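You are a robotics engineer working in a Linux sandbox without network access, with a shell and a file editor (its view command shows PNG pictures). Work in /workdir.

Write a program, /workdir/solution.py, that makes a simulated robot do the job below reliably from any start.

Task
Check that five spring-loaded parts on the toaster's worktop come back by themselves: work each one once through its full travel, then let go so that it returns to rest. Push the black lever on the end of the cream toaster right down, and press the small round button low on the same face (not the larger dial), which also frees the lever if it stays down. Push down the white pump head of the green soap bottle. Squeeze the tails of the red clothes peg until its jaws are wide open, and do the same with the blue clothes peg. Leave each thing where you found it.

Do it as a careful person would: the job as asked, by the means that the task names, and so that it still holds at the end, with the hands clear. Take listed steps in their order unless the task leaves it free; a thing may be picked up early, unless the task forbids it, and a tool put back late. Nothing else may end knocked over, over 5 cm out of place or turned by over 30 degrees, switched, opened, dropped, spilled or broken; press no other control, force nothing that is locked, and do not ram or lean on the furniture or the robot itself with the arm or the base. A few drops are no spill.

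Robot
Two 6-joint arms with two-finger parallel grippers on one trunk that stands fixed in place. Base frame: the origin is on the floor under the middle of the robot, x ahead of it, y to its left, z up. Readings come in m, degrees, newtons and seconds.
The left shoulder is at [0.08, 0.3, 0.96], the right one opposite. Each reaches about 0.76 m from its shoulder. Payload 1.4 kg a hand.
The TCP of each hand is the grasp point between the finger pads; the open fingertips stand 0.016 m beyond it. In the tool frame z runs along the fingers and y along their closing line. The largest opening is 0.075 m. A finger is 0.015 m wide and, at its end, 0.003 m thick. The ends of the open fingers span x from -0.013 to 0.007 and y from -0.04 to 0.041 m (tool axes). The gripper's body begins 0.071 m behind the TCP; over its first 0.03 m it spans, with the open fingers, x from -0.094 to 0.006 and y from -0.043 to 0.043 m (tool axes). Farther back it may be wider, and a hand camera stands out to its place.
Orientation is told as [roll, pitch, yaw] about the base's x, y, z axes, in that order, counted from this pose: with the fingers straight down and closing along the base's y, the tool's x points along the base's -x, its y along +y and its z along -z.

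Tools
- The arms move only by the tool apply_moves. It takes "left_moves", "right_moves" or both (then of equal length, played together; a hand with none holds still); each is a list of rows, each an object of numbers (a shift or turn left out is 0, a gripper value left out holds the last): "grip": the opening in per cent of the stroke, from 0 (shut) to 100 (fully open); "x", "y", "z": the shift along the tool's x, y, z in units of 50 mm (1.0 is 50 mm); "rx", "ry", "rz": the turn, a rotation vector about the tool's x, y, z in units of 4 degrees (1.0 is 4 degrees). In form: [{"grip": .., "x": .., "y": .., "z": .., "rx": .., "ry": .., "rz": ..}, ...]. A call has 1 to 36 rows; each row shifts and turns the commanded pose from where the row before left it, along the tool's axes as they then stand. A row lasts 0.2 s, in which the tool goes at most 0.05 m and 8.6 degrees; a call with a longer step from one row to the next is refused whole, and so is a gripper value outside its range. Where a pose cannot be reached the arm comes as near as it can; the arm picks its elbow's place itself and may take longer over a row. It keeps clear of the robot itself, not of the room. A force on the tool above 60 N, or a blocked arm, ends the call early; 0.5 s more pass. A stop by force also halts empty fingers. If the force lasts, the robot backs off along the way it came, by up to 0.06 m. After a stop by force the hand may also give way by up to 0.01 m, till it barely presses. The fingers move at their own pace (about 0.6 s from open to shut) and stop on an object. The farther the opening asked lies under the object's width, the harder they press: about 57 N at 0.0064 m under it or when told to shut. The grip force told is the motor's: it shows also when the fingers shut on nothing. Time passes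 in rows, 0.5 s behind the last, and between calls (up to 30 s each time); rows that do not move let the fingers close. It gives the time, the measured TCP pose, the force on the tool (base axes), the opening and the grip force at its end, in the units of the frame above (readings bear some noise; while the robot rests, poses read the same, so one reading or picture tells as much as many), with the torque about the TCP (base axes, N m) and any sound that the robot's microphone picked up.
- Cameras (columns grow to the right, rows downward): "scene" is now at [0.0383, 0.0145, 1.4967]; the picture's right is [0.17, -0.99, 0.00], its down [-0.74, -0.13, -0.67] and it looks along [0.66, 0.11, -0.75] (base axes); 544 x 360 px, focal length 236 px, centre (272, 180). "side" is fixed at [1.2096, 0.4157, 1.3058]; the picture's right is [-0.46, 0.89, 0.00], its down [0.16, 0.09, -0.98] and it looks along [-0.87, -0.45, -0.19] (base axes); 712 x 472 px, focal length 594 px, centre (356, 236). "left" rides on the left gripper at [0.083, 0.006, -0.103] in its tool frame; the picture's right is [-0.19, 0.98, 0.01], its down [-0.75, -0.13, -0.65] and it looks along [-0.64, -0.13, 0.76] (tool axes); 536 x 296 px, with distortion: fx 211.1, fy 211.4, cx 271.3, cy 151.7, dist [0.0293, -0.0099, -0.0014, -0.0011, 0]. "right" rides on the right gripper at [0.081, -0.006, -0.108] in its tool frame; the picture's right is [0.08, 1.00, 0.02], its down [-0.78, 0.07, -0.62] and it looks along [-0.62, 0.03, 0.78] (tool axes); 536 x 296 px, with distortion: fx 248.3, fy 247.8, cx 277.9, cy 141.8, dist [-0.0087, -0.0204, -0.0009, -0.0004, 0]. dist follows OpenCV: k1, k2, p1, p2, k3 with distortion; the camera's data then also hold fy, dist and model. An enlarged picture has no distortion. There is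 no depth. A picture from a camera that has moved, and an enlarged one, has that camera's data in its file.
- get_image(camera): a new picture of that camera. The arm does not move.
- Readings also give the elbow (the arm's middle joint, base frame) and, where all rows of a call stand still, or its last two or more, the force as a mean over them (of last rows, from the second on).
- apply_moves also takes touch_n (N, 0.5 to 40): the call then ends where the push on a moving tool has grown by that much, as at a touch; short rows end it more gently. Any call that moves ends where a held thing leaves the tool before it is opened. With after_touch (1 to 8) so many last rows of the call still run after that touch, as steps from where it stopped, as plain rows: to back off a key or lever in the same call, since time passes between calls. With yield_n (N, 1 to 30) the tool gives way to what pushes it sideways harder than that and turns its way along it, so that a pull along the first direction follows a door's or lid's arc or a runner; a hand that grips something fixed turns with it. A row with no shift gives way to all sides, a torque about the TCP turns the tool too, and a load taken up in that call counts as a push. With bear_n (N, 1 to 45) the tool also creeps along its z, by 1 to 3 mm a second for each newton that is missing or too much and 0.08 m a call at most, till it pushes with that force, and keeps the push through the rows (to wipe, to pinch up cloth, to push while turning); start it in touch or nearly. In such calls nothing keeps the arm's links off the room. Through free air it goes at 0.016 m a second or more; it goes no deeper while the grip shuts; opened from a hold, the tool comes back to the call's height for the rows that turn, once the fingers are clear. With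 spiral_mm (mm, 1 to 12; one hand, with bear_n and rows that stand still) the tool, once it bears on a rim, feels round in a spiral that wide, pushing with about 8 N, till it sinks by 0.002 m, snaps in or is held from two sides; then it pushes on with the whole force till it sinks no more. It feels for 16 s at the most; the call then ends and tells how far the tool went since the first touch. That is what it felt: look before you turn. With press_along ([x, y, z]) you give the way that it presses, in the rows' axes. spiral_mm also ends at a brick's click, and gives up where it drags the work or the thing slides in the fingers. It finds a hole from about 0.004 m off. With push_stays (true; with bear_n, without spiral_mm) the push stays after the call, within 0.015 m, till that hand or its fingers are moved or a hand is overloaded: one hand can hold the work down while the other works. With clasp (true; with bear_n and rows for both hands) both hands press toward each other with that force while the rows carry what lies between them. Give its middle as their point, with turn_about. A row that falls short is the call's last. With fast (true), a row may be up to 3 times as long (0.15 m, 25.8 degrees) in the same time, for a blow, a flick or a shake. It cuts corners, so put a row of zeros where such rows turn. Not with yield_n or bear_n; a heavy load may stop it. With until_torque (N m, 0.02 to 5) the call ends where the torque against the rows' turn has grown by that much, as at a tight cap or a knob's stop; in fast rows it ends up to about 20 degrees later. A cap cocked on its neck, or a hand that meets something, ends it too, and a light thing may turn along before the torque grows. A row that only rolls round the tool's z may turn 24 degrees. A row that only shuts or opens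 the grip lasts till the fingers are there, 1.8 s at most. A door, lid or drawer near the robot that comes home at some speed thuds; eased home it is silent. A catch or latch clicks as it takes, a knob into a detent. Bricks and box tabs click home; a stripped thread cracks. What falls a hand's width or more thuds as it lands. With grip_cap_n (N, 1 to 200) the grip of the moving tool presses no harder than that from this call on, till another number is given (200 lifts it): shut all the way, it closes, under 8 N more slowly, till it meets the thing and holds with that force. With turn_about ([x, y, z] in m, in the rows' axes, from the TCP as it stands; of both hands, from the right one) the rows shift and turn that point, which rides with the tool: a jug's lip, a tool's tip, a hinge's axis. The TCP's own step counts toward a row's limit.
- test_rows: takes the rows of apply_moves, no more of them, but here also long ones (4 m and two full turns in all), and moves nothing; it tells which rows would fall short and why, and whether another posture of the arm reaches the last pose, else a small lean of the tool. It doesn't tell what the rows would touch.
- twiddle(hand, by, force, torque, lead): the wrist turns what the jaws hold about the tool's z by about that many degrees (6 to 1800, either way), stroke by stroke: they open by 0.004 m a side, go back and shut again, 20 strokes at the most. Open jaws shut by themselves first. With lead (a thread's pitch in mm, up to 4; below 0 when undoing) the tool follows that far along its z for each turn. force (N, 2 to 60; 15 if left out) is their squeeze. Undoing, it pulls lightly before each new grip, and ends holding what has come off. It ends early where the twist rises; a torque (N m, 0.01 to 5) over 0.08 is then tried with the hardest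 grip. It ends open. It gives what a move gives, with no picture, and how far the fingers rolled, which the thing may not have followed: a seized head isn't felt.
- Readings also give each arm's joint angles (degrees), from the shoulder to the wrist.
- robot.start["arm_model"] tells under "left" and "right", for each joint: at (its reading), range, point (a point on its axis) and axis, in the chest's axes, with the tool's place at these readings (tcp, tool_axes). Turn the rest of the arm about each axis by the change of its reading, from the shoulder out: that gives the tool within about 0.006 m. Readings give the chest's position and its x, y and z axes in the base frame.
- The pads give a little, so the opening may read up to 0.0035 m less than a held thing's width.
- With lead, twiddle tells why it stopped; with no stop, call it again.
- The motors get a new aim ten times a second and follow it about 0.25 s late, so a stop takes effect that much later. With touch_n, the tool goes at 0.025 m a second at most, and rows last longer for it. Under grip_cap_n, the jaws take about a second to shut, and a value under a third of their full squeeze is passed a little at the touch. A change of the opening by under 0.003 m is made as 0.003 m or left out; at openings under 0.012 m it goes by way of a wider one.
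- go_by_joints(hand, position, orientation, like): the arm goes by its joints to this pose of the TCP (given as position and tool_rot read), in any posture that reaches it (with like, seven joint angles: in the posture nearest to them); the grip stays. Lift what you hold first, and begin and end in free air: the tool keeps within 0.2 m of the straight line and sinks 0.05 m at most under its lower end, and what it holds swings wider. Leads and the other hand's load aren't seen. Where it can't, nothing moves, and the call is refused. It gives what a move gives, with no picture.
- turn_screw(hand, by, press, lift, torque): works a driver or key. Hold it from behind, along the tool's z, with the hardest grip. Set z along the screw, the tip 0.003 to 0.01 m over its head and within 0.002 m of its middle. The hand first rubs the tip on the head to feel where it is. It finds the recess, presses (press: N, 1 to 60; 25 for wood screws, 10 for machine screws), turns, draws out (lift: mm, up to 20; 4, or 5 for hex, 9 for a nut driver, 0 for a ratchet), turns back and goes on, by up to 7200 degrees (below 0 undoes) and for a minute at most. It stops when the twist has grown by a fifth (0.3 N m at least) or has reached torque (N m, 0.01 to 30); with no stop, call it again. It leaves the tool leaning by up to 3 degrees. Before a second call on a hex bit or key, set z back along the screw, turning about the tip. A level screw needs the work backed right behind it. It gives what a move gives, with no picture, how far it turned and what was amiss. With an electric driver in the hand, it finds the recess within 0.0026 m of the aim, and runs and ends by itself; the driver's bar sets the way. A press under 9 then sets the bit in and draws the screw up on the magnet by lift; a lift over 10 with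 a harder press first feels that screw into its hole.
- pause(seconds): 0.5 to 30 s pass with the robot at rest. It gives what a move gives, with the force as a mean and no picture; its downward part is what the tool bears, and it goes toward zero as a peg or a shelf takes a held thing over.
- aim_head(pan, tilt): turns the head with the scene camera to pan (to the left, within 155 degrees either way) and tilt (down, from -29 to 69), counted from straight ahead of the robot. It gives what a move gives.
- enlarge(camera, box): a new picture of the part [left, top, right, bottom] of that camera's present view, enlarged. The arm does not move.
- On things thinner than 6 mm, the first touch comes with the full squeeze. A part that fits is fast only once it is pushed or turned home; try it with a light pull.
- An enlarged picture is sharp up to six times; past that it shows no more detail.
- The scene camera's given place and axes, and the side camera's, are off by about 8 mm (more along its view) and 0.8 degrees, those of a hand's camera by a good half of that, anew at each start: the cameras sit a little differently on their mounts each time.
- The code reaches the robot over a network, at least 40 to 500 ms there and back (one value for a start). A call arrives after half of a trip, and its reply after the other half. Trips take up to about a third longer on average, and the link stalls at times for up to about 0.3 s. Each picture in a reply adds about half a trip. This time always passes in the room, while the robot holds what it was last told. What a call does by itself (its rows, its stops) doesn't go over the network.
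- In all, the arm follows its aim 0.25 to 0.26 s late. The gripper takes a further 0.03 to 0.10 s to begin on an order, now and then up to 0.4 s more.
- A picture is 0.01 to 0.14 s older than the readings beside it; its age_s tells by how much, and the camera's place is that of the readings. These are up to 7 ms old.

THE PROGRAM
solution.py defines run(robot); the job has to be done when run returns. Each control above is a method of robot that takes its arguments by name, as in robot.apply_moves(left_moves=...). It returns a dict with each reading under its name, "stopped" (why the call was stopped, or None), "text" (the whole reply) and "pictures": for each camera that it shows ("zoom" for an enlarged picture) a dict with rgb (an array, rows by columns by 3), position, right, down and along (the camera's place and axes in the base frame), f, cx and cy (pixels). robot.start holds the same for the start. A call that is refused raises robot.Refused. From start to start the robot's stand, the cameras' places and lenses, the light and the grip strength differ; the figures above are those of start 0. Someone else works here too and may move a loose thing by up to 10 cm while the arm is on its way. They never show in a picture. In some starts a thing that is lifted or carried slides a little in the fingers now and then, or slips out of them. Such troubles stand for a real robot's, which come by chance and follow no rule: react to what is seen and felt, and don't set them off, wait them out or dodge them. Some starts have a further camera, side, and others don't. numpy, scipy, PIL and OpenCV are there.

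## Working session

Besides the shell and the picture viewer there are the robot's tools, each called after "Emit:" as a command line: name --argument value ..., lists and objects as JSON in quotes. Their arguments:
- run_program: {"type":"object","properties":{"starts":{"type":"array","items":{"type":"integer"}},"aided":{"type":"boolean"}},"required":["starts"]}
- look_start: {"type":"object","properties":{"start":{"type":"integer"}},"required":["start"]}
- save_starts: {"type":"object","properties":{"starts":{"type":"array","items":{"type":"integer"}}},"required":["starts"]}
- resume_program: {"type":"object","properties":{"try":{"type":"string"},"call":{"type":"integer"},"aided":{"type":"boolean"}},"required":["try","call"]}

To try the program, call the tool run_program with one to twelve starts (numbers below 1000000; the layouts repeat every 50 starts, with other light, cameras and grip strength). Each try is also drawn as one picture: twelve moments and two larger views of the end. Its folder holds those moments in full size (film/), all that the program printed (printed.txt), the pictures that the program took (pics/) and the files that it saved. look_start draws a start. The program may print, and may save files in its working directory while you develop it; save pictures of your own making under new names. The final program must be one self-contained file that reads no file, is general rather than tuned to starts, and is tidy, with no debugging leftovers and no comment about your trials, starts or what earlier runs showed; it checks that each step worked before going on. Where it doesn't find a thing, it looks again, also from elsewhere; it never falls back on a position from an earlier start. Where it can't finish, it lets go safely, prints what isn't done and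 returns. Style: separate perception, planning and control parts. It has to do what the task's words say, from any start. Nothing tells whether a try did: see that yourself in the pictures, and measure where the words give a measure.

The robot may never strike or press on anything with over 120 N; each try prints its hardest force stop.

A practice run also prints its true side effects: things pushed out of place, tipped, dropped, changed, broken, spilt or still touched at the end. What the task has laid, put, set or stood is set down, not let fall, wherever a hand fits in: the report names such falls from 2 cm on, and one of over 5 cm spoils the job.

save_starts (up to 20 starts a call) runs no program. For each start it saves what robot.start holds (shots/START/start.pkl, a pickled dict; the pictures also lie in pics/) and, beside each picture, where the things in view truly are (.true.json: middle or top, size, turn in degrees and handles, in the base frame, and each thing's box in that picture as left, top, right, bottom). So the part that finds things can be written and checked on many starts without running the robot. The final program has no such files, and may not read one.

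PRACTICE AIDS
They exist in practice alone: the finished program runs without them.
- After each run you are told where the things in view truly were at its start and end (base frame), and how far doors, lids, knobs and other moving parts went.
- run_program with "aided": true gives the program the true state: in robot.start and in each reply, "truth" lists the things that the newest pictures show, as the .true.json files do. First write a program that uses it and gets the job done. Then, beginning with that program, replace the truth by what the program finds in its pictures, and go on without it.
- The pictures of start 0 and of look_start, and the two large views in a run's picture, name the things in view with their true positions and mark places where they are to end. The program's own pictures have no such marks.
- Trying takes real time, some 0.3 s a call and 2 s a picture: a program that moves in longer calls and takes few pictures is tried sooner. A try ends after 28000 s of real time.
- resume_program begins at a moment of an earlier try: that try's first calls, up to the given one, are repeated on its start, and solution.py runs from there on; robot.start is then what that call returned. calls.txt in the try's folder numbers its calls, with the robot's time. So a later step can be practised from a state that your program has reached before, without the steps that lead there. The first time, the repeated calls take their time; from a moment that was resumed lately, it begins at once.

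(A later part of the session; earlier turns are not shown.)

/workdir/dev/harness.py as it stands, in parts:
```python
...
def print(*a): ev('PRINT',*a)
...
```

Emit:
run_program --starts '[60759,866699,431334,683101,705618,734661,525217,555647,517683,150053,631066,794494]'

```text
start 60759: the program ran to its end; ended at 312 s after 168 calls; force stops 0; side effects: none; picture: runs/089_start60759/film.png
truly, at the start (base frame, m): toaster lever middle [0.68, -0.156, 1.035], slid to -0.0 (shut 0.0, open 0.076); toaster cancel button middle [0.618, -0.065, 0.947], slid to -0.0 (shut 0.0, open 0.002); washing-up liquid pump head middle [0.568, 0.156, 1.073], slid to -0.0 (shut 0.0, open 0.016); seventh clothes peg jaw middle [0.482, 0.106, 0.914], turned to -0.0 degrees (shut 0.0, open 16.0); ninth clothes peg jaw middle [0.424, -0.092, 0.914], turned to -0.0 degrees (shut 0.0, open 16.0); clothes peg middle [0.491, 0.106, 0.914], turned 8.0 degrees; clothes peg middle [0.426, -0.083, 0.914], turned 87.0 degrees; washing-up liquid pump middle [0.567, 0.174, 0.976], turned 3.0 degrees; toaster browning dial middle [0.577, -0.109, 0.947], turned to 100.0 degrees (shut 0.0, open 250.0); toaster middle [0.704, -0.176, 1.004], turned -130.0 degrees; saucepan middle [0.762, 0.372, 0.957], turned -124.0 degrees; baking cupboard right door middle [0.428, 0.084, 0.508], turned to 0.0 degrees (shut 0.0, open 100.0)
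truly, at the end (base frame, m): toaster lever middle [0.68, -0.156, 1.035], slid to -0.0 (shut 0.0, open 0.076); toaster cancel button middle [0.618, -0.065, 0.947], slid to -0.0 (shut 0.0, open 0.002); washing-up liquid pump head middle [0.568, 0.156, 1.073], slid to -0.0 (shut 0.0, open 0.016); seventh clothes peg jaw middle [0.478, 0.108, 0.914], turned to -0.0 degrees (shut 0.0, open 16.0); ninth clothes peg jaw middle [0.424, -0.099, 0.914], turned to -0.0 degrees (shut 0.0, open 16.0); washing-up liquid pump middle [0.567, 0.174, 0.976], turned 4.0 degrees; clothes peg middle [0.425, -0.089, 0.914], turned 87.0 degrees; clothes peg middle [0.487, 0.109, 0.914], turned 12.0 degrees; toaster browning dial middle [0.577, -0.109, 0.947], turned to 100.0 degrees (shut 0.0, open 250.0); toaster middle [0.704, -0.176, 1.004], turned -130.0 degrees; hood isolator switch middle [0.75, -0.398, 1.205], turned to 0.0 degrees (shut 0.0, open 50.0); fridge isolator switch middle [0.775, -0.368, 1.205], turned to 0.0 degrees (shut 0.0, open 50.0)
truly, parts that move: toaster lever slides from 0 (shut) to 76 (open) mm: -0 at the start, -0 to 76 on the way, -0 at the end; toaster cancel button slides from 0 (shut) to 2 (open) mm: -0 at the start, -0 to 2 on the way, -0 at the end; washing-up liquid pump head slides from 0 (shut) to 16 (open) mm: -0 at the start, -0 to 16 on the way, -0 at the end; seventh clothes peg jaw turns from 0 (shut) to 16 (open) degrees: -0 at the start, -0 to 16 on the way, -0 at the end; ninth clothes peg jaw turns from 0 (shut) to 16 (open) degrees: -0 at the start, -0 to 16 on the way, -0 at the end; toaster browning dial turns from 0 (shut) to 250 (open) degrees: 100 at the start, 100 to 100 on the way, 100 at the end; baking cupboard right door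 turns from 0 (shut) to 100 (open) degrees: 0 at the start, 0 to 0 on the way, 0 at the end; hood isolator switch turns from 0 (shut) to 50 (open) degrees: 0 at the start, 0 to 0 on the way, 0 at the end
All five parts came back.

start 866699: the program ran to its end; ended at 268 s after 187 calls; force stops 0; side effects: none; picture: runs/089_start866699/film.png
truly, at the start (base frame, m): toaster lever middle [0.674, -0.197, 1.03], slid to -0.0 (shut 0.0, open 0.076); toaster cancel button middle [0.618, -0.103, 0.942], slid to -0.0 (shut 0.0, open 0.002); washing-up liquid pump head middle [0.631, 0.075, 1.068], slid to -0.0 (shut 0.0, open 0.016); seventh clothes peg jaw middle [0.581, 0.016, 0.909], turned to -0.0 degrees (shut 0.0, open 16.0); ninth clothes peg jaw middle [0.468, -0.007, 0.909], turned to -0.0 degrees (shut 0.0, open 16.0); toaster browning dial middle [0.574, -0.144, 0.942], turned to 100.0 degrees (shut 0.0, open 250.0); clothes peg middle [0.476, -0.003, 0.909], turned 35.0 degrees; washing-up liquid pump middle [0.632, 0.093, 0.971], turned -5.0 degrees; toaster middle [0.696, -0.219, 0.999], turned -134.0 degrees; clothes peg middle [0.587, 0.023, 0.909], turned 53.0 degrees; saucepan middle [0.704, 0.277, 0.952], turned 178.0 degrees; saucepan lid middle [0.787, 0.275, 1.019], turned 178.0 degrees
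truly, at the end (base frame, m): toaster lever middle [0.674, -0.197, 1.03], slid to -0.0 (shut 0.0, open 0.076); toaster cancel button middle [0.618, -0.103, 0.942], slid to -0.0 (shut 0.0, open 0.002); washing-up liquid pump head middle [0.631, 0.075, 1.068], slid to -0.0 (shut 0.0, open 0.016); seventh clothes peg jaw middle [0.579, 0.012, 0.909], turned to -0.0 degrees (shut 0.0, open 16.0); ninth clothes peg jaw middle [0.462, -0.01, 0.909], turned to -0.0 degrees (shut 0.0, open 16.0); toaster browning dial middle [0.574, -0.144, 0.942], turned to 100.0 degrees (shut 0.0, open 250.0); toaster middle [0.696, -0.219, 0.999], turned -134.0 degrees; washing-up liquid pump middle [0.632, 0.093, 0.971], turned -5.0 degrees; clothes peg middle [0.47, -0.005, 0.909], turned 36.0 degrees; hood isolator switch middle [0.729, -0.443, 1.2], turned to 0.0 degrees (shut 0.0, open 50.0); clothes peg middle [0.586, 0.019, 0.909], turned 51.0 degrees; fridge isolator switch middle [0.756, -0.414, 1.2], turned to 0.0 degrees (shut 0.0, open 50.0); saucepan middle [0.704, 0.277, 0.952], turned 178.0 degrees
truly, parts that move: toaster lever slides from 0 (shut) to 76 (open) mm: -0 at the start, -0 to 76 on the way, -0 at the end; toaster cancel button slides from 0 (shut) to 2 (open) mm: -0 at the start, -0 to 2 on the way, -0 at the end; washing-up liquid pump head slides from 0 (shut) to 16 (open) mm: -0 at the start, -0 to 16 on the way, -0 at the end; seventh clothes peg jaw turns from 0 (shut) to 16 (open) degrees: -0 at the start, -0 to 16 on the way, -0 at the end; ninth clothes peg jaw turns from 0 (shut) to 16 (open) degrees: -0 at the start, -0 to 16 on the way, -0 at the end; toaster browning dial turns from 0 (shut) to 250 (open) degrees: 100 at the start, 100 to 100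 on the way, 100 at the end; hood isolator switch turns from 0 (shut) to 50 (open) degrees: 0 at the start, 0 to 0 on the way, 0 at the end; fridge isolator switch turns from 0 (shut) to 50 (open) degrees: 0 at the start, 0 to 0 on the way, 0 at the end
All five parts came back.

start 431334: the program ran to its end; ended at 244 s after 166 calls; force stops 0; side effects: none; picture: runs/089_start431334/film.png
truly, at the start (base frame, m): toaster lever middle [0.658, -0.193, 1.028], slid to -0.0 (shut 0.0, open 0.076); toaster cancel button middle [0.601, -0.099, 0.94], slid to -0.0 (shut 0.0, open 0.002); washing-up liquid pump head middle [0.572, 0.196, 1.066], slid to -0.0 (shut 0.0, open 0.016); seventh clothes peg jaw middle [0.572, 0.014, 0.907], turned to -0.0 degrees (shut 0.0, open 16.0); ninth clothes peg jaw middle [0.437, -0.099, 0.907], turned to -0.0 degrees (shut 0.0, open 16.0); clothes peg middle [0.442, -0.091, 0.907], turned 67.0 degrees; washing-up liquid pump middle [0.589, 0.202, 0.97], turned -71.0 degrees; toaster browning dial middle [0.557, -0.14, 0.94], turned to 100.0 degrees (shut 0.0, open 250.0); toaster middle [0.68, -0.214, 0.997], turned -133.0 degrees; clothes peg middle [0.581, 0.019, 0.907], turned 34.0 degrees; saucepan middle [0.757, 0.253, 0.951], turned -100.0 degrees; saucepan lid middle [0.773, 0.335, 1.017], turned -100.0 degrees
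truly, at the end (base frame, m): toaster lever middle [0.658, -0.193, 1.028], slid to -0.0 (shut 0.0, open 0.076); toaster cancel button middle [0.601, -0.099, 0.94], slid to -0.0 (shut 0.0, open 0.002); washing-up liquid pump head middle [0.572, 0.196, 1.066], slid to -0.0 (shut 0.0, open 0.016); seventh clothes peg jaw middle [0.57, 0.013, 0.907], turned to -0.0 degrees (shut 0.0, open 16.0); ninth clothes peg jaw middle [0.433, -0.102, 0.907], turned to -0.0 degrees (shut 0.0, open 16.0); washing-up liquid pump middle [0.589, 0.202, 0.97], turned -70.0 degrees; clothes peg middle [0.437, -0.094, 0.907], turned 69.0 degrees; toaster browning dial middle [0.557, -0.14, 0.94], turned to 100.0 degrees (shut 0.0, open 250.0); toaster middle [0.68, -0.214, 0.997], turned -133.0 degrees; hood isolator switch middle [0.715, -0.438, 1.198], turned to 0.0 degrees (shut 0.0, open 50.0); fridge isolator switch middle [0.742, -0.409, 1.198], turned to 0.0 degrees (shut 0.0, open 50.0); clothes peg middle [0.579, 0.017, 0.907], turned 34.0 degrees; saucepan lid middle [0.773, 0.335, 1.017], turned -100.0 degrees; oven isolator switch middle [0.769, -0.38, 1.198], turned to 0.0 degrees (shut 0.0, open 50.0); saucepan middle [0.757, 0.253, 0.951], turned -100.0 degrees
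truly, parts that move: toaster lever slides from 0 (shut) to 76 (open) mm: -0 at the start, -0 to 76 on the way, -0 at the end; toaster cancel button slides from 0 (shut) to 2 (open) mm: -0 at the start, -0 to 2 on the way, -0 at the end; washing-up liquid pump head slides from 0 (shut) to 16 (open) mm: -0 at the start, -0 to 16 on the way, -0 at the end; seventh clothes peg jaw turns from 0 (shut) to 16 (open) degrees: -0 at the start, -0 to 16 on the way, -0 at the end; ninth clothes peg jaw turns from 0 (shut) to 16 (open) degrees: -0 at the start, -0 to 16 on the way, -0 at the end; toaster browning dial turns from 0 (shut) to 250 (open) degrees: 100 at the start, 100 to 100 on the way, 100 at the end; hood isolator switch turns from 0 (shut) to 50 (open) degrees: 0 at the start, 0 to 0 on the way, 0 at the end; fridge isolator switch turns from 0 (shut) to 50 (open) degrees: 0 at the start, 0 to 0 on the way, 0 at the end
All five parts came back.

start 683101: the program ran to its end; ended at 326 s after 190 calls; force stops 0; side effects: none; picture: runs/089_start683101/film.png
truly, at the start (base frame, m): toaster lever middle [0.713, -0.237, 1.033], slid to -0.0 (shut 0.0, open 0.076); toaster cancel button middle [0.67, -0.136, 0.945], slid to -0.0 (shut 0.0, open 0.002); washing-up liquid pump head middle [0.627, 0.12, 1.071], slid to -0.0 (shut 0.0, open 0.016); seventh clothes peg jaw middle [0.584, 0.077, 0.912], turned to -0.0 degrees (shut 0.0, open 16.0); ninth clothes peg jaw middle [0.492, -0.099, 0.912], turned to -0.0 degrees (shut 0.0, open 16.0); clothes peg middle [0.501, -0.095, 0.912], turned 32.0 degrees; toaster browning dial middle [0.621, -0.17, 0.945], turned to 100.0 degrees (shut 0.0, open 250.0); clothes peg middle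 [0.594, 0.078, 0.912], turned 11.0 degrees; washing-up liquid pump middle [0.642, 0.131, 0.974], turned -53.0 degrees; toaster middle [0.732, -0.261, 1.002], turned -141.0 degrees
truly, at the end (base frame, m): toaster lever middle [0.713, -0.237, 1.033], slid to -0.0 (shut 0.0, open 0.076); toaster cancel button middle [0.67, -0.136, 0.945], slid to -0.0 (shut 0.0, open 0.002); washing-up liquid pump head middle [0.627, 0.12, 1.071], slid to -0.0 (shut 0.0, open 0.016); seventh clothes peg jaw middle [0.578, 0.072, 0.912], turned to -0.0 degrees (shut 0.0, open 16.0); ninth clothes peg jaw middle [0.492, -0.1, 0.912], turned to -0.0 degrees (shut 0.0, open 16.0); clothes peg middle [0.501, -0.095, 0.912], turned 33.0 degrees; toaster browning dial middle [0.621, -0.17, 0.945], turned to 100.0 degrees (shut 0.0, open 250.0); washing-up liquid pump middle [0.642, 0.131, 0.974], turned -53.0 degrees; clothes peg middle [0.587, 0.075, 0.912], turned 25.0 degrees; toaster middle [0.732, -0.261, 1.002], turned -141.0 degrees; hood isolator switch middle [0.735, -0.488, 1.203], turned to 0.0 degrees (shut 0.0, open 50.0)
truly, parts that move: toaster lever slides from 0 (shut) to 76 (open) mm: -0 at the start, -0 to 75.9 on the way, -0 at the end; toaster cancel button slides from 0 (shut) to 2 (open) mm: -0 at the start, -0 to 2 on the way, -0 at the end; washing-up liquid pump head slides from 0 (shut) to 16 (open) mm: -0 at the start, -0 to 16 on the way, -0 at the end; seventh clothes peg jaw turns from 0 (shut) to 16 (open) degrees: -0 at the start, -0 to 16 on the way, -0 at the end; ninth clothes peg jaw turns from 0 (shut) to 16 (open) degrees: -0 at the start, -0 to 16 on the way, -0 at the end; toaster browning dial turns from 0 (shut) to 250 (open) degrees: 100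 at the start, 100 to 100 on the way, 100 at the end; hood isolator switch turns from 0 (shut) to 50 (open) degrees: 0 at the start, 0 to 0 on the way, 0 at the end; oven isolator switch turns from 0 (shut) to 50 (open) degrees: 0 at the start, 0 to 0 on the way, 0 at the end
All five parts came back.

start 705618: the program ran to its end; ended at 281 s after 178 calls; force stops 0; side effects: none; picture: runs/089_start705618/film.png
truly, at the start (base frame, m): toaster lever middle [0.649, -0.234, 1.046], slid to -0.0 (shut 0.0, open 0.076); toaster cancel button middle [0.607, -0.132, 0.958], slid to -0.0 (shut 0.0, open 0.002); washing-up liquid pump head middle [0.607, 0.153, 1.084], slid to -0.0 (shut 0.0, open 0.016); seventh clothes peg jaw middle [0.503, 0.034, 0.925], turned to -0.0 degrees (shut 0.0, open 16.0); ninth clothes peg jaw middle [0.47, -0.051, 0.925], turned to -0.0 degrees (shut 0.0, open 16.0); washing-up liquid pump middle [0.62, 0.165, 0.987], turned -48.0 degrees; clothes peg middle [0.506, 0.042, 0.925], turned 73.0 degrees; toaster browning dial middle [0.558, -0.166, 0.958], turned to 100.0 degrees (shut 0.0, open 250.0); clothes peg middle [0.478, -0.046, 0.925], turned 36.0 degrees; toaster middle [0.669, -0.258, 1.015], turned -142.0 degrees; baking cupboard right door middle [0.451, 0.052, 0.519], turned to 0.0 degrees (shut 0.0, open 100.0)
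truly, at the end (base frame, m): toaster lever middle [0.649, -0.234, 1.046], slid to -0.0 (shut 0.0, open 0.076); toaster cancel button middle [0.607, -0.132, 0.958], slid to -0.0 (shut 0.0, open 0.002); washing-up liquid pump head middle [0.607, 0.153, 1.084], slid to -0.0 (shut 0.0, open 0.016); seventh clothes peg jaw middle [0.503, 0.034, 0.925], turned to -0.0 degrees (shut 0.0, open 16.0); ninth clothes peg jaw middle [0.47, -0.053, 0.925], turned to -0.0 degrees (shut 0.0, open 16.0); toaster browning dial middle [0.558, -0.166, 0.958], turned to 100.0 degrees (shut 0.0, open 250.0); toaster middle [0.669, -0.258, 1.015], turned -142.0 degrees; washing-up liquid pump middle [0.621, 0.165, 0.987], turned -48.0 degrees; clothes peg middle [0.477, -0.048, 0.925], turned 40.0 degrees; clothes peg middle [0.506, 0.042, 0.925], turned 74.0 degrees; hood isolator switch middle [0.669, -0.485, 1.216], turned to 0.0 degrees (shut 0.0, open 50.0); fridge isolator switch middle [0.701, -0.46, 1.216], turned to 0.0 degrees (shut 0.0, open 50.0); oven isolator switch middle [0.732, -0.435, 1.216], turned to 0.0 degrees (shut 0.0, open 50.0); dishwasher isolator switch middle [0.763, -0.41, 1.216], turned to 0.0 degrees (shut 0.0, open 50.0)
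truly, parts that move: toaster lever slides from 0 (shut) to 76 (open) mm: -0 at the start, -0 to 76 on the way, -0 at the end; toaster cancel button slides from 0 (shut) to 2 (open) mm: -0 at the start, -0 to 2 on the way, -0 at the end; washing-up liquid pump head slides from 0 (shut) to 16 (open) mm: -0 at the start, -0 to 16 on the way, -0 at the end; seventh clothes peg jaw turns from 0 (shut) to 16 (open) degrees: -0 at the start, -0 to 16 on the way, -0 at the end; ninth clothes peg jaw turns from 0 (shut) to 16 (open) degrees: -0 at the start, -0 to 16 on the way, -0 at the end; toaster browning dial turns from 0 (shut) to 250 (open) degrees: 100 at the start, 100 to 100 on the way, 100 at the end; baking cupboard right door turns from 0 (shut) to 100 (open) degrees: 0 at the start, 0 to 0 on the way, 0 at the end; hood isolator switch turns from 0 (shut) to 50 (open) degrees: 0 at the start, 0 to 0 on the way, 0 at the end
All five parts came back.

start 734661: the program ran to its end; ended at 351 s after 236 calls; force stops 1, the hardest at 66 N; side effects: none; picture: runs/089_start734661/film.png
truly, at the start (base frame, m): toaster lever middle [0.642, -0.172, 1.028], slid to -0.0 (shut 0.0, open 0.076); washing-up liquid pump head middle [0.498, 0.128, 1.066], slid to -0.0 (shut 0.0, open 0.016); seventh clothes peg jaw middle [0.468, 0.071, 0.907], turned to -0.0 degrees (shut 0.0, open 16.0); ninth clothes peg jaw middle [0.432, 0.017, 0.907], turned to -0.0 degrees (shut 0.0, open 16.0); washing-up liquid pump middle [0.502, 0.146, 0.97], turned -13.0 degrees; toaster browning dial middle [0.539, -0.124, 0.94], turned to 100.0 degrees (shut 0.0, open 250.0); clothes peg middle [0.468, 0.079, 0.907], turned 98.0 degrees; clothes peg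 middle [0.439, 0.022, 0.907], turned 42.0 degrees; toaster middle [0.665, -0.192, 0.997], turned -130.0 degrees; saucepan middle [0.715, 0.348, 0.951], turned -131.0 degrees; saucepan lid middle [0.77, 0.411, 1.017], turned -131.0 degrees
truly, at the end (base frame, m): toaster lever middle [0.642, -0.172, 1.028], slid to -0.0 (shut 0.0, open 0.076); toaster cancel button middle [0.581, -0.081, 0.94], slid to -0.0 (shut 0.0, open 0.002); washing-up liquid pump head middle [0.498, 0.128, 1.066], slid to -0.0 (shut 0.0, open 0.016); seventh clothes peg jaw middle [0.468, 0.073, 0.907], turned to -0.0 degrees (shut 0.0, open 16.0); ninth clothes peg jaw middle [0.429, 0.016, 0.907], turned to -0.0 degrees (shut 0.0, open 16.0); washing-up liquid pump middle [0.502, 0.146, 0.97], turned -13.0 degrees; toaster browning dial middle [0.539, -0.124, 0.94], turned to 100.0 degrees (shut 0.0, open 250.0); clothes peg middle [0.469, 0.081, 0.907], turned 95.0 degrees; toaster middle [0.665, -0.192, 0.997], turned -130.0 degrees; clothes peg middle [0.436, 0.021, 0.907], turned 44.0 degrees; saucepan middle [0.715, 0.348, 0.951], turned -131.0 degrees; saucepan lid middle [0.77, 0.411, 1.017], turned -131.0 degrees
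truly, parts that move: toaster lever slides from 0 (shut) to 76 (open) mm: -0 at the start, -0 to 75.4 on the way, -0 at the end; washing-up liquid pump head slides from 0 (shut) to 16 (open) mm: -0 at the start, -0 to 16 on the way, -0 at the end; seventh clothes peg jaw turns from 0 (shut) to 16 (open) degrees: -0 at the start, -0 to 16 on the way, -0 at the end; ninth clothes peg jaw turns from 0 (shut) to 16 (open) degrees: -0 at the start, -0 to 16 on the way, -0 at the end; toaster browning dial turns from 0 (shut) to 250 (open) degrees: 100 at the start, 100 to 100 on the way, 100 at the end; toaster cancel button slides from 0 (shut) to 2 (open) mm: -0 at the start, -0 to 2 on the way, -0 at the end; kettle switch turns from 0 (shut) to 14 (open) degrees: 0 at the start, 0 to 0 on the way, 0 at the end; kettle lid turns from 0 (shut) to 82 (open) degrees: -0 at the start, -0 to -0 on the way, -0 at the end
toaster lever: a move ended early: stopped in row 3 (right hand): the force on the tool passed its limit at 66 N (the readings are from after the stop); the commanded pose is now the measured one
toaster button: it is stiff and not yet home; the toaster has to be held
All five parts came back.

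start 525217: the program ran to its end; ended at 276 s after 173 calls; force stops 0; side effects: none; picture: runs/089_start525217/film.png
truly, at the start (base frame, m): toaster lever middle [0.599, -0.249, 1.037], slid to -0.0 (shut 0.0, open 0.076); toaster cancel button middle [0.555, -0.148, 0.949], slid to -0.0 (shut 0.0, open 0.002); washing-up liquid pump head middle [0.518, 0.103, 1.075], slid to -0.0 (shut 0.0, open 0.016); seventh clothes peg jaw middle [0.439, 0.032, 0.917], turned to -0.0 degrees (shut 0.0, open 16.0); ninth clothes peg jaw middle [0.435, -0.124, 0.917], turned to -0.0 degrees (shut 0.0, open 16.0); washing-up liquid pump middle [0.536, 0.101, 0.979], turned -96.0 degrees; toaster browning dial middle [0.506, -0.184, 0.949], turned to 100.0 degrees (shut 0.0, open 250.0); clothes peg middle [0.448, 0.029, 0.917], turned -12.0 degrees; clothes peg middle [0.444, -0.128, 0.917], turned -20.0 degrees; toaster middle [0.619, -0.272, 1.006], turned -140.0 degrees; hood isolator switch middle [0.626, -0.499, 1.207], turned to 0.0 degrees (shut 0.0, open 50.0); fridge isolator switch middle [0.657, -0.473, 1.207], turned to 0.0 degrees (shut 0.0, open 50.0); saucepan middle [0.765, 0.178, 0.96], turned -178.0 degrees; oven isolator switch middle [0.687, -0.448, 1.207], turned to 0.0 degrees (shut 0.0, open 50.0)
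truly, at the end (base frame, m): toaster lever middle [0.599, -0.249, 1.037], slid to -0.0 (shut 0.0, open 0.076); toaster cancel button middle [0.555, -0.148, 0.949], slid to -0.0 (shut 0.0, open 0.002); washing-up liquid pump head middle [0.518, 0.103, 1.075], slid to -0.0 (shut 0.0, open 0.016); seventh clothes peg jaw middle [0.439, 0.03, 0.917], turned to -0.0 degrees (shut 0.0, open 16.0); ninth clothes peg jaw middle [0.438, -0.126, 0.917], turned to -0.0 degrees (shut 0.0, open 16.0); toaster browning dial middle [0.506, -0.184, 0.949], turned to 100.0 degrees (shut 0.0, open 250.0); clothes peg middle [0.447, -0.13, 0.917], turned -21.0 degrees; toaster middle [0.619, -0.272, 1.006], turned -140.0 degrees; washing-up liquid pump middle [0.536, 0.101, 0.979], turned -96.0 degrees; hood isolator switch middle [0.626, -0.499, 1.207], turned to 0.0 degrees (shut 0.0, open 50.0); fridge isolator switch middle [0.657, -0.473, 1.207], turned to 0.0 degrees (shut 0.0, open 50.0); clothes peg middle [0.448, 0.027, 0.917], turned -12.0 degrees; oven isolator switch middle [0.687, -0.448, 1.207], turned to 0.0 degrees (shut 0.0, open 50.0)
truly, parts that move: toaster lever slides from 0 (shut) to 76 (open) mm: -0 at the start, -0 to 76 on the way, -0 at the end; toaster cancel button slides from 0 (shut) to 2 (open) mm: -0 at the start, -0 to 2 on the way, -0 at the end; washing-up liquid pump head slides from 0 (shut) to 16 (open) mm: -0 at the start, -0 to 16 on the way, -0 at the end; seventh clothes peg jaw turns from 0 (shut) to 16 (open) degrees: -0 at the start, -0 to 16 on the way, -0 at the end; ninth clothes peg jaw turns from 0 (shut) to 16 (open) degrees: -0 at the start, -0 to 16 on the way, -0 at the end; toaster browning dial turns from 0 (shut) to 250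 (open) degrees: 100 at the start, 100 to 100 on the way, 100 at the end; hood isolator switch turns from 0 (shut) to 50 (open) degrees: 0 at the start, 0 to 0 on the way, 0 at the end; fridge isolator switch turns from 0 (shut) to 50 (open) degrees: 0 at the start, 0 to 0 on the way, 0 at the end
All five parts came back.

start 555647: the program ran to its end; ended at 293 s after 165 calls; force stops 0; side effects: none; picture: runs/089_start555647/film.png
truly, at the start (base frame, m): toaster lever middle [0.686, -0.173, 1.037], slid to -0.0 (shut 0.0, open 0.076); washing-up liquid pump head middle [0.585, 0.172, 1.075], slid to -0.0 (shut 0.0, open 0.016); seventh clothes peg jaw middle [0.53, 0.114, 0.916], turned to -0.0 degrees (shut 0.0, open 16.0); ninth clothes peg jaw middle [0.491, -0.088, 0.916], turned to -0.0 degrees (shut 0.0, open 16.0); clothes peg middle [0.537, 0.119, 0.916], turned 42.0 degrees; washing-up liquid pump middle [0.596, 0.186, 0.979], turned -36.0 degrees; clothes peg middle [0.495, -0.081, 0.916], turned 66.0 degrees; toaster browning dial middle [0.584, -0.124, 0.949], turned to 100.0 degrees (shut 0.0, open 250.0); toaster middle [0.709, -0.193, 1.006], turned -131.0 degrees; saucepan middle [0.766, 0.291, 0.96], turned -122.0 degrees; saucepan lid middle [0.811, 0.361, 1.026], turned -122.0 degrees; baking cupboard right door middle [0.438, 0.071, 0.51], turned to 0.0 degrees (shut 0.0, open 100.0)
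truly, at the end (base frame, m): toaster lever middle [0.686, -0.173, 1.037], slid to -0.0 (shut 0.0, open 0.076); toaster cancel button middle [0.626, -0.081, 0.949], slid to -0.0 (shut 0.0, open 0.002); washing-up liquid pump head middle [0.585, 0.172, 1.075], slid to -0.0 (shut 0.0, open 0.016); seventh clothes peg jaw middle [0.53, 0.113, 0.916], turned to -0.0 degrees (shut 0.0, open 16.0); ninth clothes peg jaw middle [0.492, -0.086, 0.916], turned to -0.0 degrees (shut 0.0, open 16.0); washing-up liquid pump middle [0.596, 0.186, 0.979], turned -36.0 degrees; clothes peg middle [0.537, 0.118, 0.916], turned 43.0 degrees; clothes peg middle [0.496, -0.079, 0.916], turned 65.0 degrees; toaster browning dial middle [0.584, -0.124, 0.949], turned to 100.0 degrees (shut 0.0, open 250.0); toaster middle [0.709, -0.193, 1.006], turned -131.0 degrees; hood isolator switch middle [0.752, -0.416, 1.207], turned to 0.0 degrees (shut 0.0, open 50.0)
truly, parts that move: toaster lever slides from 0 (shut) to 76 (open) mm: -0 at the start, -0 to 76 on the way, -0 at the end; washing-up liquid pump head slides from 0 (shut) to 16 (open) mm: -0 at the start, -0 to 16 on the way, -0 at the end; seventh clothes peg jaw turns from 0 (shut) to 16 (open) degrees: -0 at the start, -0 to 16 on the way, -0 at the end; ninth clothes peg jaw turns from 0 (shut) to 16 (open) degrees: -0 at the start, -0 to 16 on the way, -0 at the end; toaster browning dial turns from 0 (shut) to 250 (open) degrees: 100 at the start, 100 to 100 on the way, 100 at the end; baking cupboard right door turns from 0 (shut) to 100 (open) degrees: 0 at the start, 0 to 0 on the way, 0 at the end; toaster cancel button slides from 0 (shut) to 2 (open) mm: -0 at the start, -0 to 2 on the way, -0 at the end; oven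 isolator switch turns from 0 (shut) to 50 (open) degrees: 0 at the start, 0 to 0 on the way, 0 at the end
All five parts came back.

start 517683: the program ran to its end; ended at 260 s after 180 calls; force stops 0; side effects: none; picture: runs/089_start517683/film.png
truly, at the start (base frame, m): toaster lever middle [0.663, -0.162, 1.036], slid to -0.0 (shut 0.0, open 0.076); washing-up liquid pump head middle [0.598, 0.131, 1.074], slid to -0.0 (shut 0.0, open 0.016); seventh clothes peg jaw middle [0.471, 0.076, 0.915], turned to -0.0 degrees (shut 0.0, open 16.0); ninth clothes peg jaw middle [0.386, -0.091, 0.915], turned to -0.0 degrees (shut 0.0, open 16.0); clothes peg middle [0.386, -0.082, 0.915], turned 100.0 degrees; clothes peg middle [0.476, 0.083, 0.915], turned 58.0 degrees; toaster browning dial middle [0.559, -0.117, 0.948], turned to 100.0 degrees (shut 0.0, open 250.0); washing-up liquid pump middle [0.61, 0.145, 0.977], turned -40.0 degrees; toaster middle [0.687, -0.181, 1.005], turned -129.0 degrees; saucepan middle [0.72, 0.291, 0.959], turned 172.0 degrees; saucepan lid middle [0.803, 0.28, 1.025], turned 172.0 degrees; baking cupboard right door middle [0.405, 0.072, 0.509], turned to 0.0 degrees (shut 0.0, open 100.0)
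truly, at the end (base frame, m): toaster lever middle [0.663, -0.162, 1.036], slid to -0.0 (shut 0.0, open 0.076); toaster cancel button middle [0.599, -0.072, 0.948], slid to -0.0 (shut 0.0, open 0.002); washing-up liquid pump head middle [0.598, 0.131, 1.074], slid to -0.0 (shut 0.0, open 0.016); seventh clothes peg jaw middle [0.471, 0.076, 0.915], turned to -0.0 degrees (shut 0.0, open 16.0); ninth clothes peg jaw middle [0.386, -0.092, 0.915], turned to -0.0 degrees (shut 0.0, open 16.0); clothes peg middle [0.386, -0.083, 0.915], turned 99.0 degrees; clothes peg middle [0.477, 0.084, 0.915], turned 59.0 degrees; toaster browning dial middle [0.559, -0.117, 0.948], turned to 100.0 degrees (shut 0.0, open 250.0); washing-up liquid pump middle [0.61, 0.145, 0.977], turned -40.0 degrees; toaster middle [0.687, -0.181, 1.005], turned -129.0 degrees; hood isolator switch middle [0.738, -0.402, 1.206], turned to 0.0 degrees (shut 0.0, open 50.0); fridge isolator switch middle [0.763, -0.371, 1.206], turned to 0.0 degrees (shut 0.0, open 50.0)
truly, parts that move: toaster lever slides from 0 (shut) to 76 (open) mm: -0 at the start, -0 to 76 on the way, -0 at the end; washing-up liquid pump head slides from 0 (shut) to 16 (open) mm: -0 at the start, -0 to 16 on the way, -0 at the end; seventh clothes peg jaw turns from 0 (shut) to 16 (open) degrees: -0 at the start, -0 to 16 on the way, -0 at the end; ninth clothes peg jaw turns from 0 (shut) to 16 (open) degrees: -0 at the start, -0 to 16 on the way, -0 at the end; toaster browning dial turns from 0 (shut) to 250 (open) degrees: 100 at the start, 100 to 100 on the way, 100 at the end; baking cupboard right door turns from 0 (shut) to 100 (open) degrees: 0 at the start, 0 to 0 on the way, 0 at the end; hood isolator switch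 turns from 0 (shut) to 50 (open) degrees: 0 at the start, 0 to 0 on the way, 0 at the end; fridge isolator switch turns from 0 (shut) to 50 (open) degrees: 0 at the start, 0 to 0 on the way, 0 at the end
All five parts came back.

start 150053: the program ran to its end; ended at 267 s after 182 calls; force stops 0; side effects: none; picture: runs/089_start150053/film.png
truly, at the start (base frame, m): toaster lever middle [0.611, -0.262, 1.041], slid to -0.0 (shut 0.0, open 0.076); washing-up liquid pump head middle [0.533, 0.039, 1.079], slid to -0.0 (shut 0.0, open 0.016); seventh clothes peg jaw middle [0.447, 0.02, 0.92], turned to -0.0 degrees (shut 0.0, open 16.0); ninth clothes peg jaw middle [0.431, -0.15, 0.92], turned to -0.0 degrees (shut 0.0, open 16.0); toaster browning dial middle [0.517, -0.198, 0.953], turned to 100.0 degrees (shut 0.0, open 250.0); clothes peg middle [0.436, -0.143, 0.92], turned 60.0 degrees; clothes peg middle [0.455, 0.017, 0.92], turned -11.0 degrees; toaster middle [0.631, -0.286, 1.01], turned -140.0 degrees; washing-up liquid pump middle [0.549, 0.048, 0.982], turned -61.0 degrees; saucepan middle [0.758, 0.255, 0.964], turned -158.0 degrees; hood isolator switch middle [0.64, -0.512, 1.211], turned to 0.0 degrees (shut 0.0, open 50.0); fridge isolator switch middle [0.671, -0.486, 1.211], turned to 0.0 degrees (shut 0.0, open 50.0)
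truly, at the end (base frame, m): toaster lever middle [0.611, -0.262, 1.041], slid to -0.0 (shut 0.0, open 0.076); toaster cancel button middle [0.565, -0.162, 0.953], slid to -0.0 (shut 0.0, open 0.002); washing-up liquid pump head middle [0.533, 0.039, 1.079], slid to -0.0 (shut 0.0, open 0.016); seventh clothes peg jaw middle [0.447, 0.02, 0.92], turned to -0.0 degrees (shut 0.0, open 16.0); ninth clothes peg jaw middle [0.431, -0.148, 0.92], turned to -0.0 degrees (shut 0.0, open 16.0); toaster browning dial middle [0.517, -0.198, 0.953], turned to 100.0 degrees (shut 0.0, open 250.0); clothes peg middle [0.436, -0.141, 0.92], turned 60.0 degrees; toaster middle [0.631, -0.286, 1.01], turned -140.0 degrees; hood isolator switch middle [0.64, -0.512, 1.211], turned to 0.0 degrees (shut 0.0, open 50.0); washing-up liquid pump middle [0.549, 0.048, 0.982], turned -61.0 degrees; fridge isolator switch middle [0.671, -0.486, 1.211], turned to 0.0 degrees (shut 0.0, open 50.0); clothes peg middle [0.455, 0.018, 0.92], turned -10.0 degrees; dishwasher isolator switch middle [0.732, -0.434, 1.211], turned to 0.0 degrees (shut 0.0, open 50.0)
truly, parts that move: toaster lever slides from 0 (shut) to 76 (open) mm: -0 at the start, -0 to 76 on the way, -0 at the end; washing-up liquid pump head slides from 0 (shut) to 16 (open) mm: -0 at the start, -0 to 16 on the way, -0 at the end; seventh clothes peg jaw turns from 0 (shut) to 16 (open) degrees: -0 at the start, -0 to 16 on the way, -0 at the end; ninth clothes peg jaw turns from 0 (shut) to 16 (open) degrees: -0 at the start, -0 to 16 on the way, -0 at the end; toaster browning dial turns from 0 (shut) to 250 (open) degrees: 100 at the start, 100 to 100 on the way, 100 at the end; hood isolator switch turns from 0 (shut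) to 50 (open) degrees: 0 at the start, 0 to 0 on the way, 0 at the end; fridge isolator switch turns from 0 (shut) to 50 (open) degrees: 0 at the start, 0 to 0 on the way, 0 at the end; oven isolator switch turns from 0 (shut) to 50 (open) degrees: 0 at the start, 0 to 0 on the way, 0 at the end
All five parts came back.

start 631066: the program ran to its end; ended at 313 s after 201 calls; force stops 0; side effects: none; picture: runs/089_start631066/film.png
truly, at the start (base frame, m): toaster lever middle [0.672, -0.247, 1.036], slid to -0.0 (shut 0.0, open 0.076); toaster cancel button middle [0.621, -0.149, 0.948], slid to -0.0 (shut 0.0, open 0.002); washing-up liquid pump head middle [0.612, 0.141, 1.074], slid to -0.0 (shut 0.0, open 0.016); seventh clothes peg jaw middle [0.53, -0.008, 0.914], turned to -0.0 degrees (shut 0.0, open 16.0); ninth clothes peg jaw middle [0.403, -0.131, 0.914], turned to -0.0 degrees (shut 0.0, open 16.0); clothes peg middle [0.411, -0.129, 0.914], turned 20.0 degrees; washing-up liquid pump middle [0.617, 0.158, 0.977], turned -16.0 degrees; toaster browning dial middle [0.575, -0.188, 0.948], turned to 100.0 degrees (shut 0.0, open 250.0); clothes peg middle [0.538, -0.009, 0.914], turned -2.0 degrees; saucepan middle [0.755, 0.175, 0.959], turned -119.0 degrees; toaster middle [0.694, -0.269, 1.005], turned -136.0 degrees; saucepan lid middle [0.795, 0.248, 1.025], turned -119.0 degrees
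truly, at the end (base frame, m): toaster lever middle [0.672, -0.247, 1.036], slid to -0.0 (shut 0.0, open 0.076); toaster cancel button middle [0.621, -0.149, 0.948], slid to -0.0 (shut 0.0, open 0.002); washing-up liquid pump head middle [0.611, 0.14, 1.074], slid to -0.0 (shut 0.0, open 0.016); seventh clothes peg jaw middle [0.527, -0.007, 0.914], turned to -0.0 degrees (shut 0.0, open 16.0); ninth clothes peg jaw middle [0.401, -0.131, 0.914], turned to -0.0 degrees (shut 0.0, open 16.0); clothes peg middle [0.409, -0.13, 0.914], turned 20.0 degrees; toaster browning dial middle [0.575, -0.188, 0.948], turned to 100.0 degrees (shut 0.0, open 250.0); washing-up liquid pump middle [0.616, 0.158, 0.977], turned -16.0 degrees; toaster middle [0.694, -0.269, 1.005], turned -136.0 degrees; hood isolator switch middle [0.715, -0.495, 1.206], turned to 0.0 degrees (shut 0.0, open 50.0); clothes peg middle [0.535, -0.009, 0.914], turned -6.0 degrees; fridge isolator switch middle [0.744, -0.467, 1.206], turned to 0.0 degrees (shut 0.0, open 50.0)
truly, parts that move: toaster lever slides from 0 (shut) to 76 (open) mm: -0 at the start, -0 to 75.9 on the way, -0 at the end; toaster cancel button slides from 0 (shut) to 2 (open) mm: -0 at the start, -0 to 2 on the way, -0 at the end; washing-up liquid pump head slides from 0 (shut) to 16 (open) mm: -0 at the start, -0 to 16 on the way, -0 at the end; seventh clothes peg jaw turns from 0 (shut) to 16 (open) degrees: -0 at the start, -0 to 16 on the way, -0 at the end; ninth clothes peg jaw turns from 0 (shut) to 16 (open) degrees: -0 at the start, -0 to 16 on the way, -0 at the end; toaster browning dial turns from 0 (shut) to 250 (open) degrees: 100 at the start, 100 to 100 on the way, 100 at the end; hood isolator switch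 turns from 0 (shut) to 50 (open) degrees: 0 at the start, 0 to 0 on the way, 0 at the end; fridge isolator switch turns from 0 (shut) to 50 (open) degrees: 0 at the start, 0 to 0 on the way, 0 at the end
All five parts came back.

start 794494: the program ran to its end; ended at 262 s after 175 calls; force stops 0; side effects: none; picture: runs/089_start794494/film.png
truly, at the start (base frame, m): toaster lever middle [0.671, -0.162, 1.038], slid to -0.0 (shut 0.0, open 0.076); washing-up liquid pump head middle [0.569, 0.191, 1.076], slid to -0.0 (shut 0.0, open 0.016); seventh clothes peg jaw middle [0.586, 0.089, 0.917], turned to -0.0 degrees (shut 0.0, open 16.0); ninth clothes peg jaw middle [0.43, -0.079, 0.917], turned to -0.0 degrees (shut 0.0, open 16.0); washing-up liquid pump middle [0.576, 0.208, 0.979], turned -25.0 degrees; clothes peg middle [0.439, -0.08, 0.917], turned 0.0 degrees; toaster browning dial middle [0.569, -0.113, 0.95], turned to 100.0 degrees (shut 0.0, open 250.0); clothes peg middle [0.588, 0.098, 0.917], turned 89.0 degrees; toaster middle [0.695, -0.182, 1.007], turned -131.0 degrees; baking cupboard right door middle [0.422, 0.081, 0.511], turned to 0.0 degrees (shut 0.0, open 100.0)
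truly, at the end (base frame, m): toaster lever middle [0.671, -0.162, 1.038], slid to -0.0 (shut 0.0, open 0.076); toaster cancel button middle [0.611, -0.07, 0.95], slid to -0.0 (shut 0.0, open 0.002); washing-up liquid pump head middle [0.569, 0.191, 1.076], slid to -0.0 (shut 0.0, open 0.016); seventh clothes peg jaw middle [0.586, 0.095, 0.917], turned to -0.0 degrees (shut 0.0, open 16.0); ninth clothes peg jaw middle [0.429, -0.08, 0.917], turned to -0.0 degrees (shut 0.0, open 16.0); washing-up liquid pump middle [0.576, 0.208, 0.979], turned -25.0 degrees; clothes peg middle [0.439, -0.081, 0.917], turned 0.0 degrees; toaster browning dial middle [0.569, -0.113, 0.95], turned to 100.0 degrees (shut 0.0, open 250.0); clothes peg middle [0.588, 0.105, 0.917], turned 89.0 degrees; toaster middle [0.695, -0.182, 1.007], turned -131.0 degrees; hood isolator switch middle [0.739, -0.405, 1.208], turned to 0.0 degrees (shut 0.0, open 50.0); fridge isolator switch middle [0.765, -0.374, 1.208], turned to 0.0 degrees (shut 0.0, open 50.0)
truly, parts that move: toaster lever slides from 0 (shut) to 76 (open) mm: -0 at the start, -0 to 76 on the way, -0 at the end; washing-up liquid pump head slides from 0 (shut) to 16 (open) mm: -0 at the start, -0 to 16 on the way, -0 at the end; seventh clothes peg jaw turns from 0 (shut) to 16 (open) degrees: -0 at the start, -0 to 16 on the way, -0 at the end; ninth clothes peg jaw turns from 0 (shut) to 16 (open) degrees: -0 at the start, -0 to 16 on the way, -0 at the end; toaster browning dial turns from 0 (shut) to 250 (open) degrees: 100 at the start, 100 to 100 on the way, 100 at the end; baking cupboard right door turns from 0 (shut) to 100 (open) degrees: 0 at the start, 0 to 0 on the way, 0 at the end; toaster cancel button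 slides from 0 (shut) to 2 (open) mm: -0 at the start, -0 to 2 on the way, -0 at the end; oven isolator switch turns from 0 (shut) to 50 (open) degrees: 0 at the start, 0 to 0 on the way, 0 at the end
All five parts came back.
```

```bash
cd /workdir; cat dev/probe_truth.py; cat > dev/lastpoke.py <<'EOF'
import sys,glob,itertools
for d in sys.argv[1:]:
    L=[l.split() for l in open(f'runs/{d}/calls.txt')]; out=[]
    for k,g in itertools.groupby(L,key=lambda l:l[3]):
        g=list(g); out.append(f'{k[0]}{len(g)}'+(f'[{g[-1][0]}]' if k[0]=='a' and len(g)>5 else ''))
        if k=='apply_moves' and len(g)>7: out.append('('+' '.join(f'{b[0]}:{float(b[1])-float(a[1]):.1f}' for a,b in zip(g[-7:],g[-6:]))+')')
    print(d,' '.join(out)[:420])
EOF
python3 dev/lastpoke.py 089_start517683 089_start150053; cp dev/probe_truth.py solution.py
```

```text
def run(robot):
    seen = list(robot.start.get("truth") or [])
    for camera in ("right", "left", "scene"):
        seen += list(robot.get_image(camera=camera).get("truth") or [])
    said = set()
    for thing in seen:
        text = str({k: v for k, v in thing.items() if k not in ("box", "size", "boxes")})
        if ("button" in text or "seventh" in text or "'toaster'" in text) and text not in said:
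            said.add(text)
            print(text[:330])
089_start517683 a1 g1 a1 e1 a1 e1 a1 e1 a1 g1 a1 e1 a1 g1 e5 a2 e1 a1 e1 a1 e1 a7[33] e1 a3 e1 a1 e1 a1 e1 a4 g1 e5 a2 e1 a1 e1 a1 e1 a9[68] (63:1.2 64:1.2 65:3.0 66:1.4 67:2.4 68:5.0) g1 e8 a2 e1 a1 e1 a1 e1 a2 e1 a1 e1 a1 e2 a1 e1 a3 e1 a1 e2 a4 g1 a3 g1 e8 a2 e1 a1 e1 a1 e1 a12[137] (132:1.4 133:1.7 134:1.4 135:1.6 136:2.2 137:3.4) g1 e8 a2 e1 a1 e1 a1 e1 a13[166] (161:1.4 162:1.5 163:1.4 164:1.4 165:1.9 166:3.6) g1 e13
089_start150053 a1 g1 a1 e1 a1 g1 a1 e1 a1 g1 e5 a2 e1 a1 e1 a1 e1 a5 e1 a3 e1 a4 e1 a1 e1 a1 e1 a4 g1 e5 a2 e1 a1 e1 a1 e1 a12[70] (65:1.2 66:1.3 67:3.1 68:1.4 69:1.9 70:5.0) g1 e8 a2 e1 a1 e1 a1 e1 a2 e1 a1 e1 a1 e2 a1 e1 a3 e1 a1 e1 a4 g1 a3 g1 e8 a2 e1 a1 e1 a1 e1 a12[138] (133:1.4 134:1.7 135:2.3 136:1.6 137:2.3 138:4.8) g1 e8 a2 e1 a1 e1 a1 e1 a14[168] (163:1.4 164:2.1 165:2.3 166:1.8 167:2.0 168:2.8) g1 e13
```

Emit:
resume_program --try "089_start517683" --call 64 --aided true

```text
start 517683: the program ran to its end; ended at 90 s after 3 calls; force stops 0; side effects: toaster cancel is still touched; picture: runs/090_start517683/film.png
truly, at the start (base frame, m): toaster lever middle [0.663, -0.162, 1.036], slid to -0.0 (shut 0.0, open 0.076); washing-up liquid pump head middle [0.598, 0.131, 1.074], slid to -0.0 (shut 0.0, open 0.016); seventh clothes peg jaw middle [0.471, 0.076, 0.915], turned to -0.0 degrees (shut 0.0, open 16.0); ninth clothes peg jaw middle [0.386, -0.091, 0.915], turned to -0.0 degrees (shut 0.0, open 16.0); clothes peg middle [0.386, -0.082, 0.915], turned 100.0 degrees; clothes peg middle [0.476, 0.083, 0.915], turned 58.0 degrees; toaster browning dial middle [0.559, -0.117, 0.948], turned to 100.0 degrees (shut 0.0, open 250.0); washing-up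 liquid pump middle [0.61, 0.145, 0.977], turned -40.0 degrees; toaster middle [0.687, -0.181, 1.005], turned -129.0 degrees; saucepan middle [0.72, 0.291, 0.959], turned 172.0 degrees; saucepan lid middle [0.803, 0.28, 1.025], turned 172.0 degrees; baking cupboard right door middle [0.405, 0.072, 0.509], turned to 0.0 degrees (shut 0.0, open 100.0)
truly, at the end (base frame, m): toaster lever middle [0.663, -0.162, 1.036], slid to -0.0 (shut 0.0, open 0.076); toaster cancel button middle [0.601, -0.074, 0.948], slid to 0.002 (shut 0.0, open 0.002); washing-up liquid pump head middle [0.598, 0.131, 1.074], slid to -0.0 (shut 0.0, open 0.016); seventh clothes peg jaw middle [0.471, 0.076, 0.915], turned to -0.0 degrees (shut 0.0, open 16.0); ninth clothes peg jaw middle [0.386, -0.091, 0.915], turned to -0.0 degrees (shut 0.0, open 16.0); toaster browning dial middle [0.559, -0.117, 0.948], turned to 100.0 degrees (shut 0.0, open 250.0); toaster middle [0.687, -0.181, 1.005], turned -129.0 degrees; clothes peg middle [0.476, 0.083, 0.915], turned 58.0 degrees; washing-up liquid pump middle [0.61, 0.145, 0.977], turned -40.0 degrees; clothes peg middle [0.386, -0.082, 0.915], turned 100.0 degrees; toaster cord middle [0.883, -0.182, 0.943]; kettle switch middle [0.845, 0.157, 0.948], turned to 0.0 degrees (shut 0.0, open 14.0); toaster plug middle [0.941, -0.168, 1.08], turned -129.0 degrees; saucepan middle [0.72, 0.291, 0.959], turned 172.0 degrees; kettle middle [0.935, 0.115, 1.024], turned -129.0 degrees; saucepan lid middle [0.803, 0.28, 1.025], turned 172.0 degrees
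truly, parts that move: toaster lever slides from 0 (shut) to 76 (open) mm: -0 at the start, -0 to 76 on the way, -0 at the end; washing-up liquid pump head slides from 0 (shut) to 16 (open) mm: -0 at the start, -0 to -0 on the way, -0 at the end; seventh clothes peg jaw turns from 0 (shut) to 16 (open) degrees: -0 at the start, -0 to -0 on the way, -0 at the end; ninth clothes peg jaw turns from 0 (shut) to 16 (open) degrees: -0 at the start, -0 to -0 on the way, -0 at the end; toaster browning dial turns from 0 (shut) to 250 (open) degrees: 100 at the start, 100 to 100 on the way, 100 at the end; baking cupboard right door turns from 0 (shut) to 100 (open) degrees: 0 at the start, 0 to 0 on the way, 0 at the end; hood isolator switch turns from 0 (shut) to 50 (open) degrees: 0 at the start, 0 to 0 on the way, 0 at the end; fridge isolator switch turns from 0 (shut) to 50 (open) degrees: 0 at the start, 0 to 0 on the way, 0 at the end
{'name': 'seventh clothes peg jaw', 'centre': [0.471, 0.076, 0.915], 'moves': 'turns', 'axis': [0.0, 0.0, 1.0], 'pivot': [0.472, 0.08, 0.91], 'now': -0.0, 'shut_open': [0.0, 16.0]}
{'name': 'toaster', 'centre': [0.687, -0.181, 1.005], 'yaw': -129.0, 'tilt': 0, 'foot_top_z': [0.91, 1.1]}
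{'name': 'toaster cancel button', 'centre': [0.601, -0.074, 0.948], 'handles': [[0.599, -0.073, 0.948]], 'moves': 'slides', 'axis': [0.78, -0.63, 0.0], 'now': 0.002, 'shut_open': [0.0, 0.002]}
```

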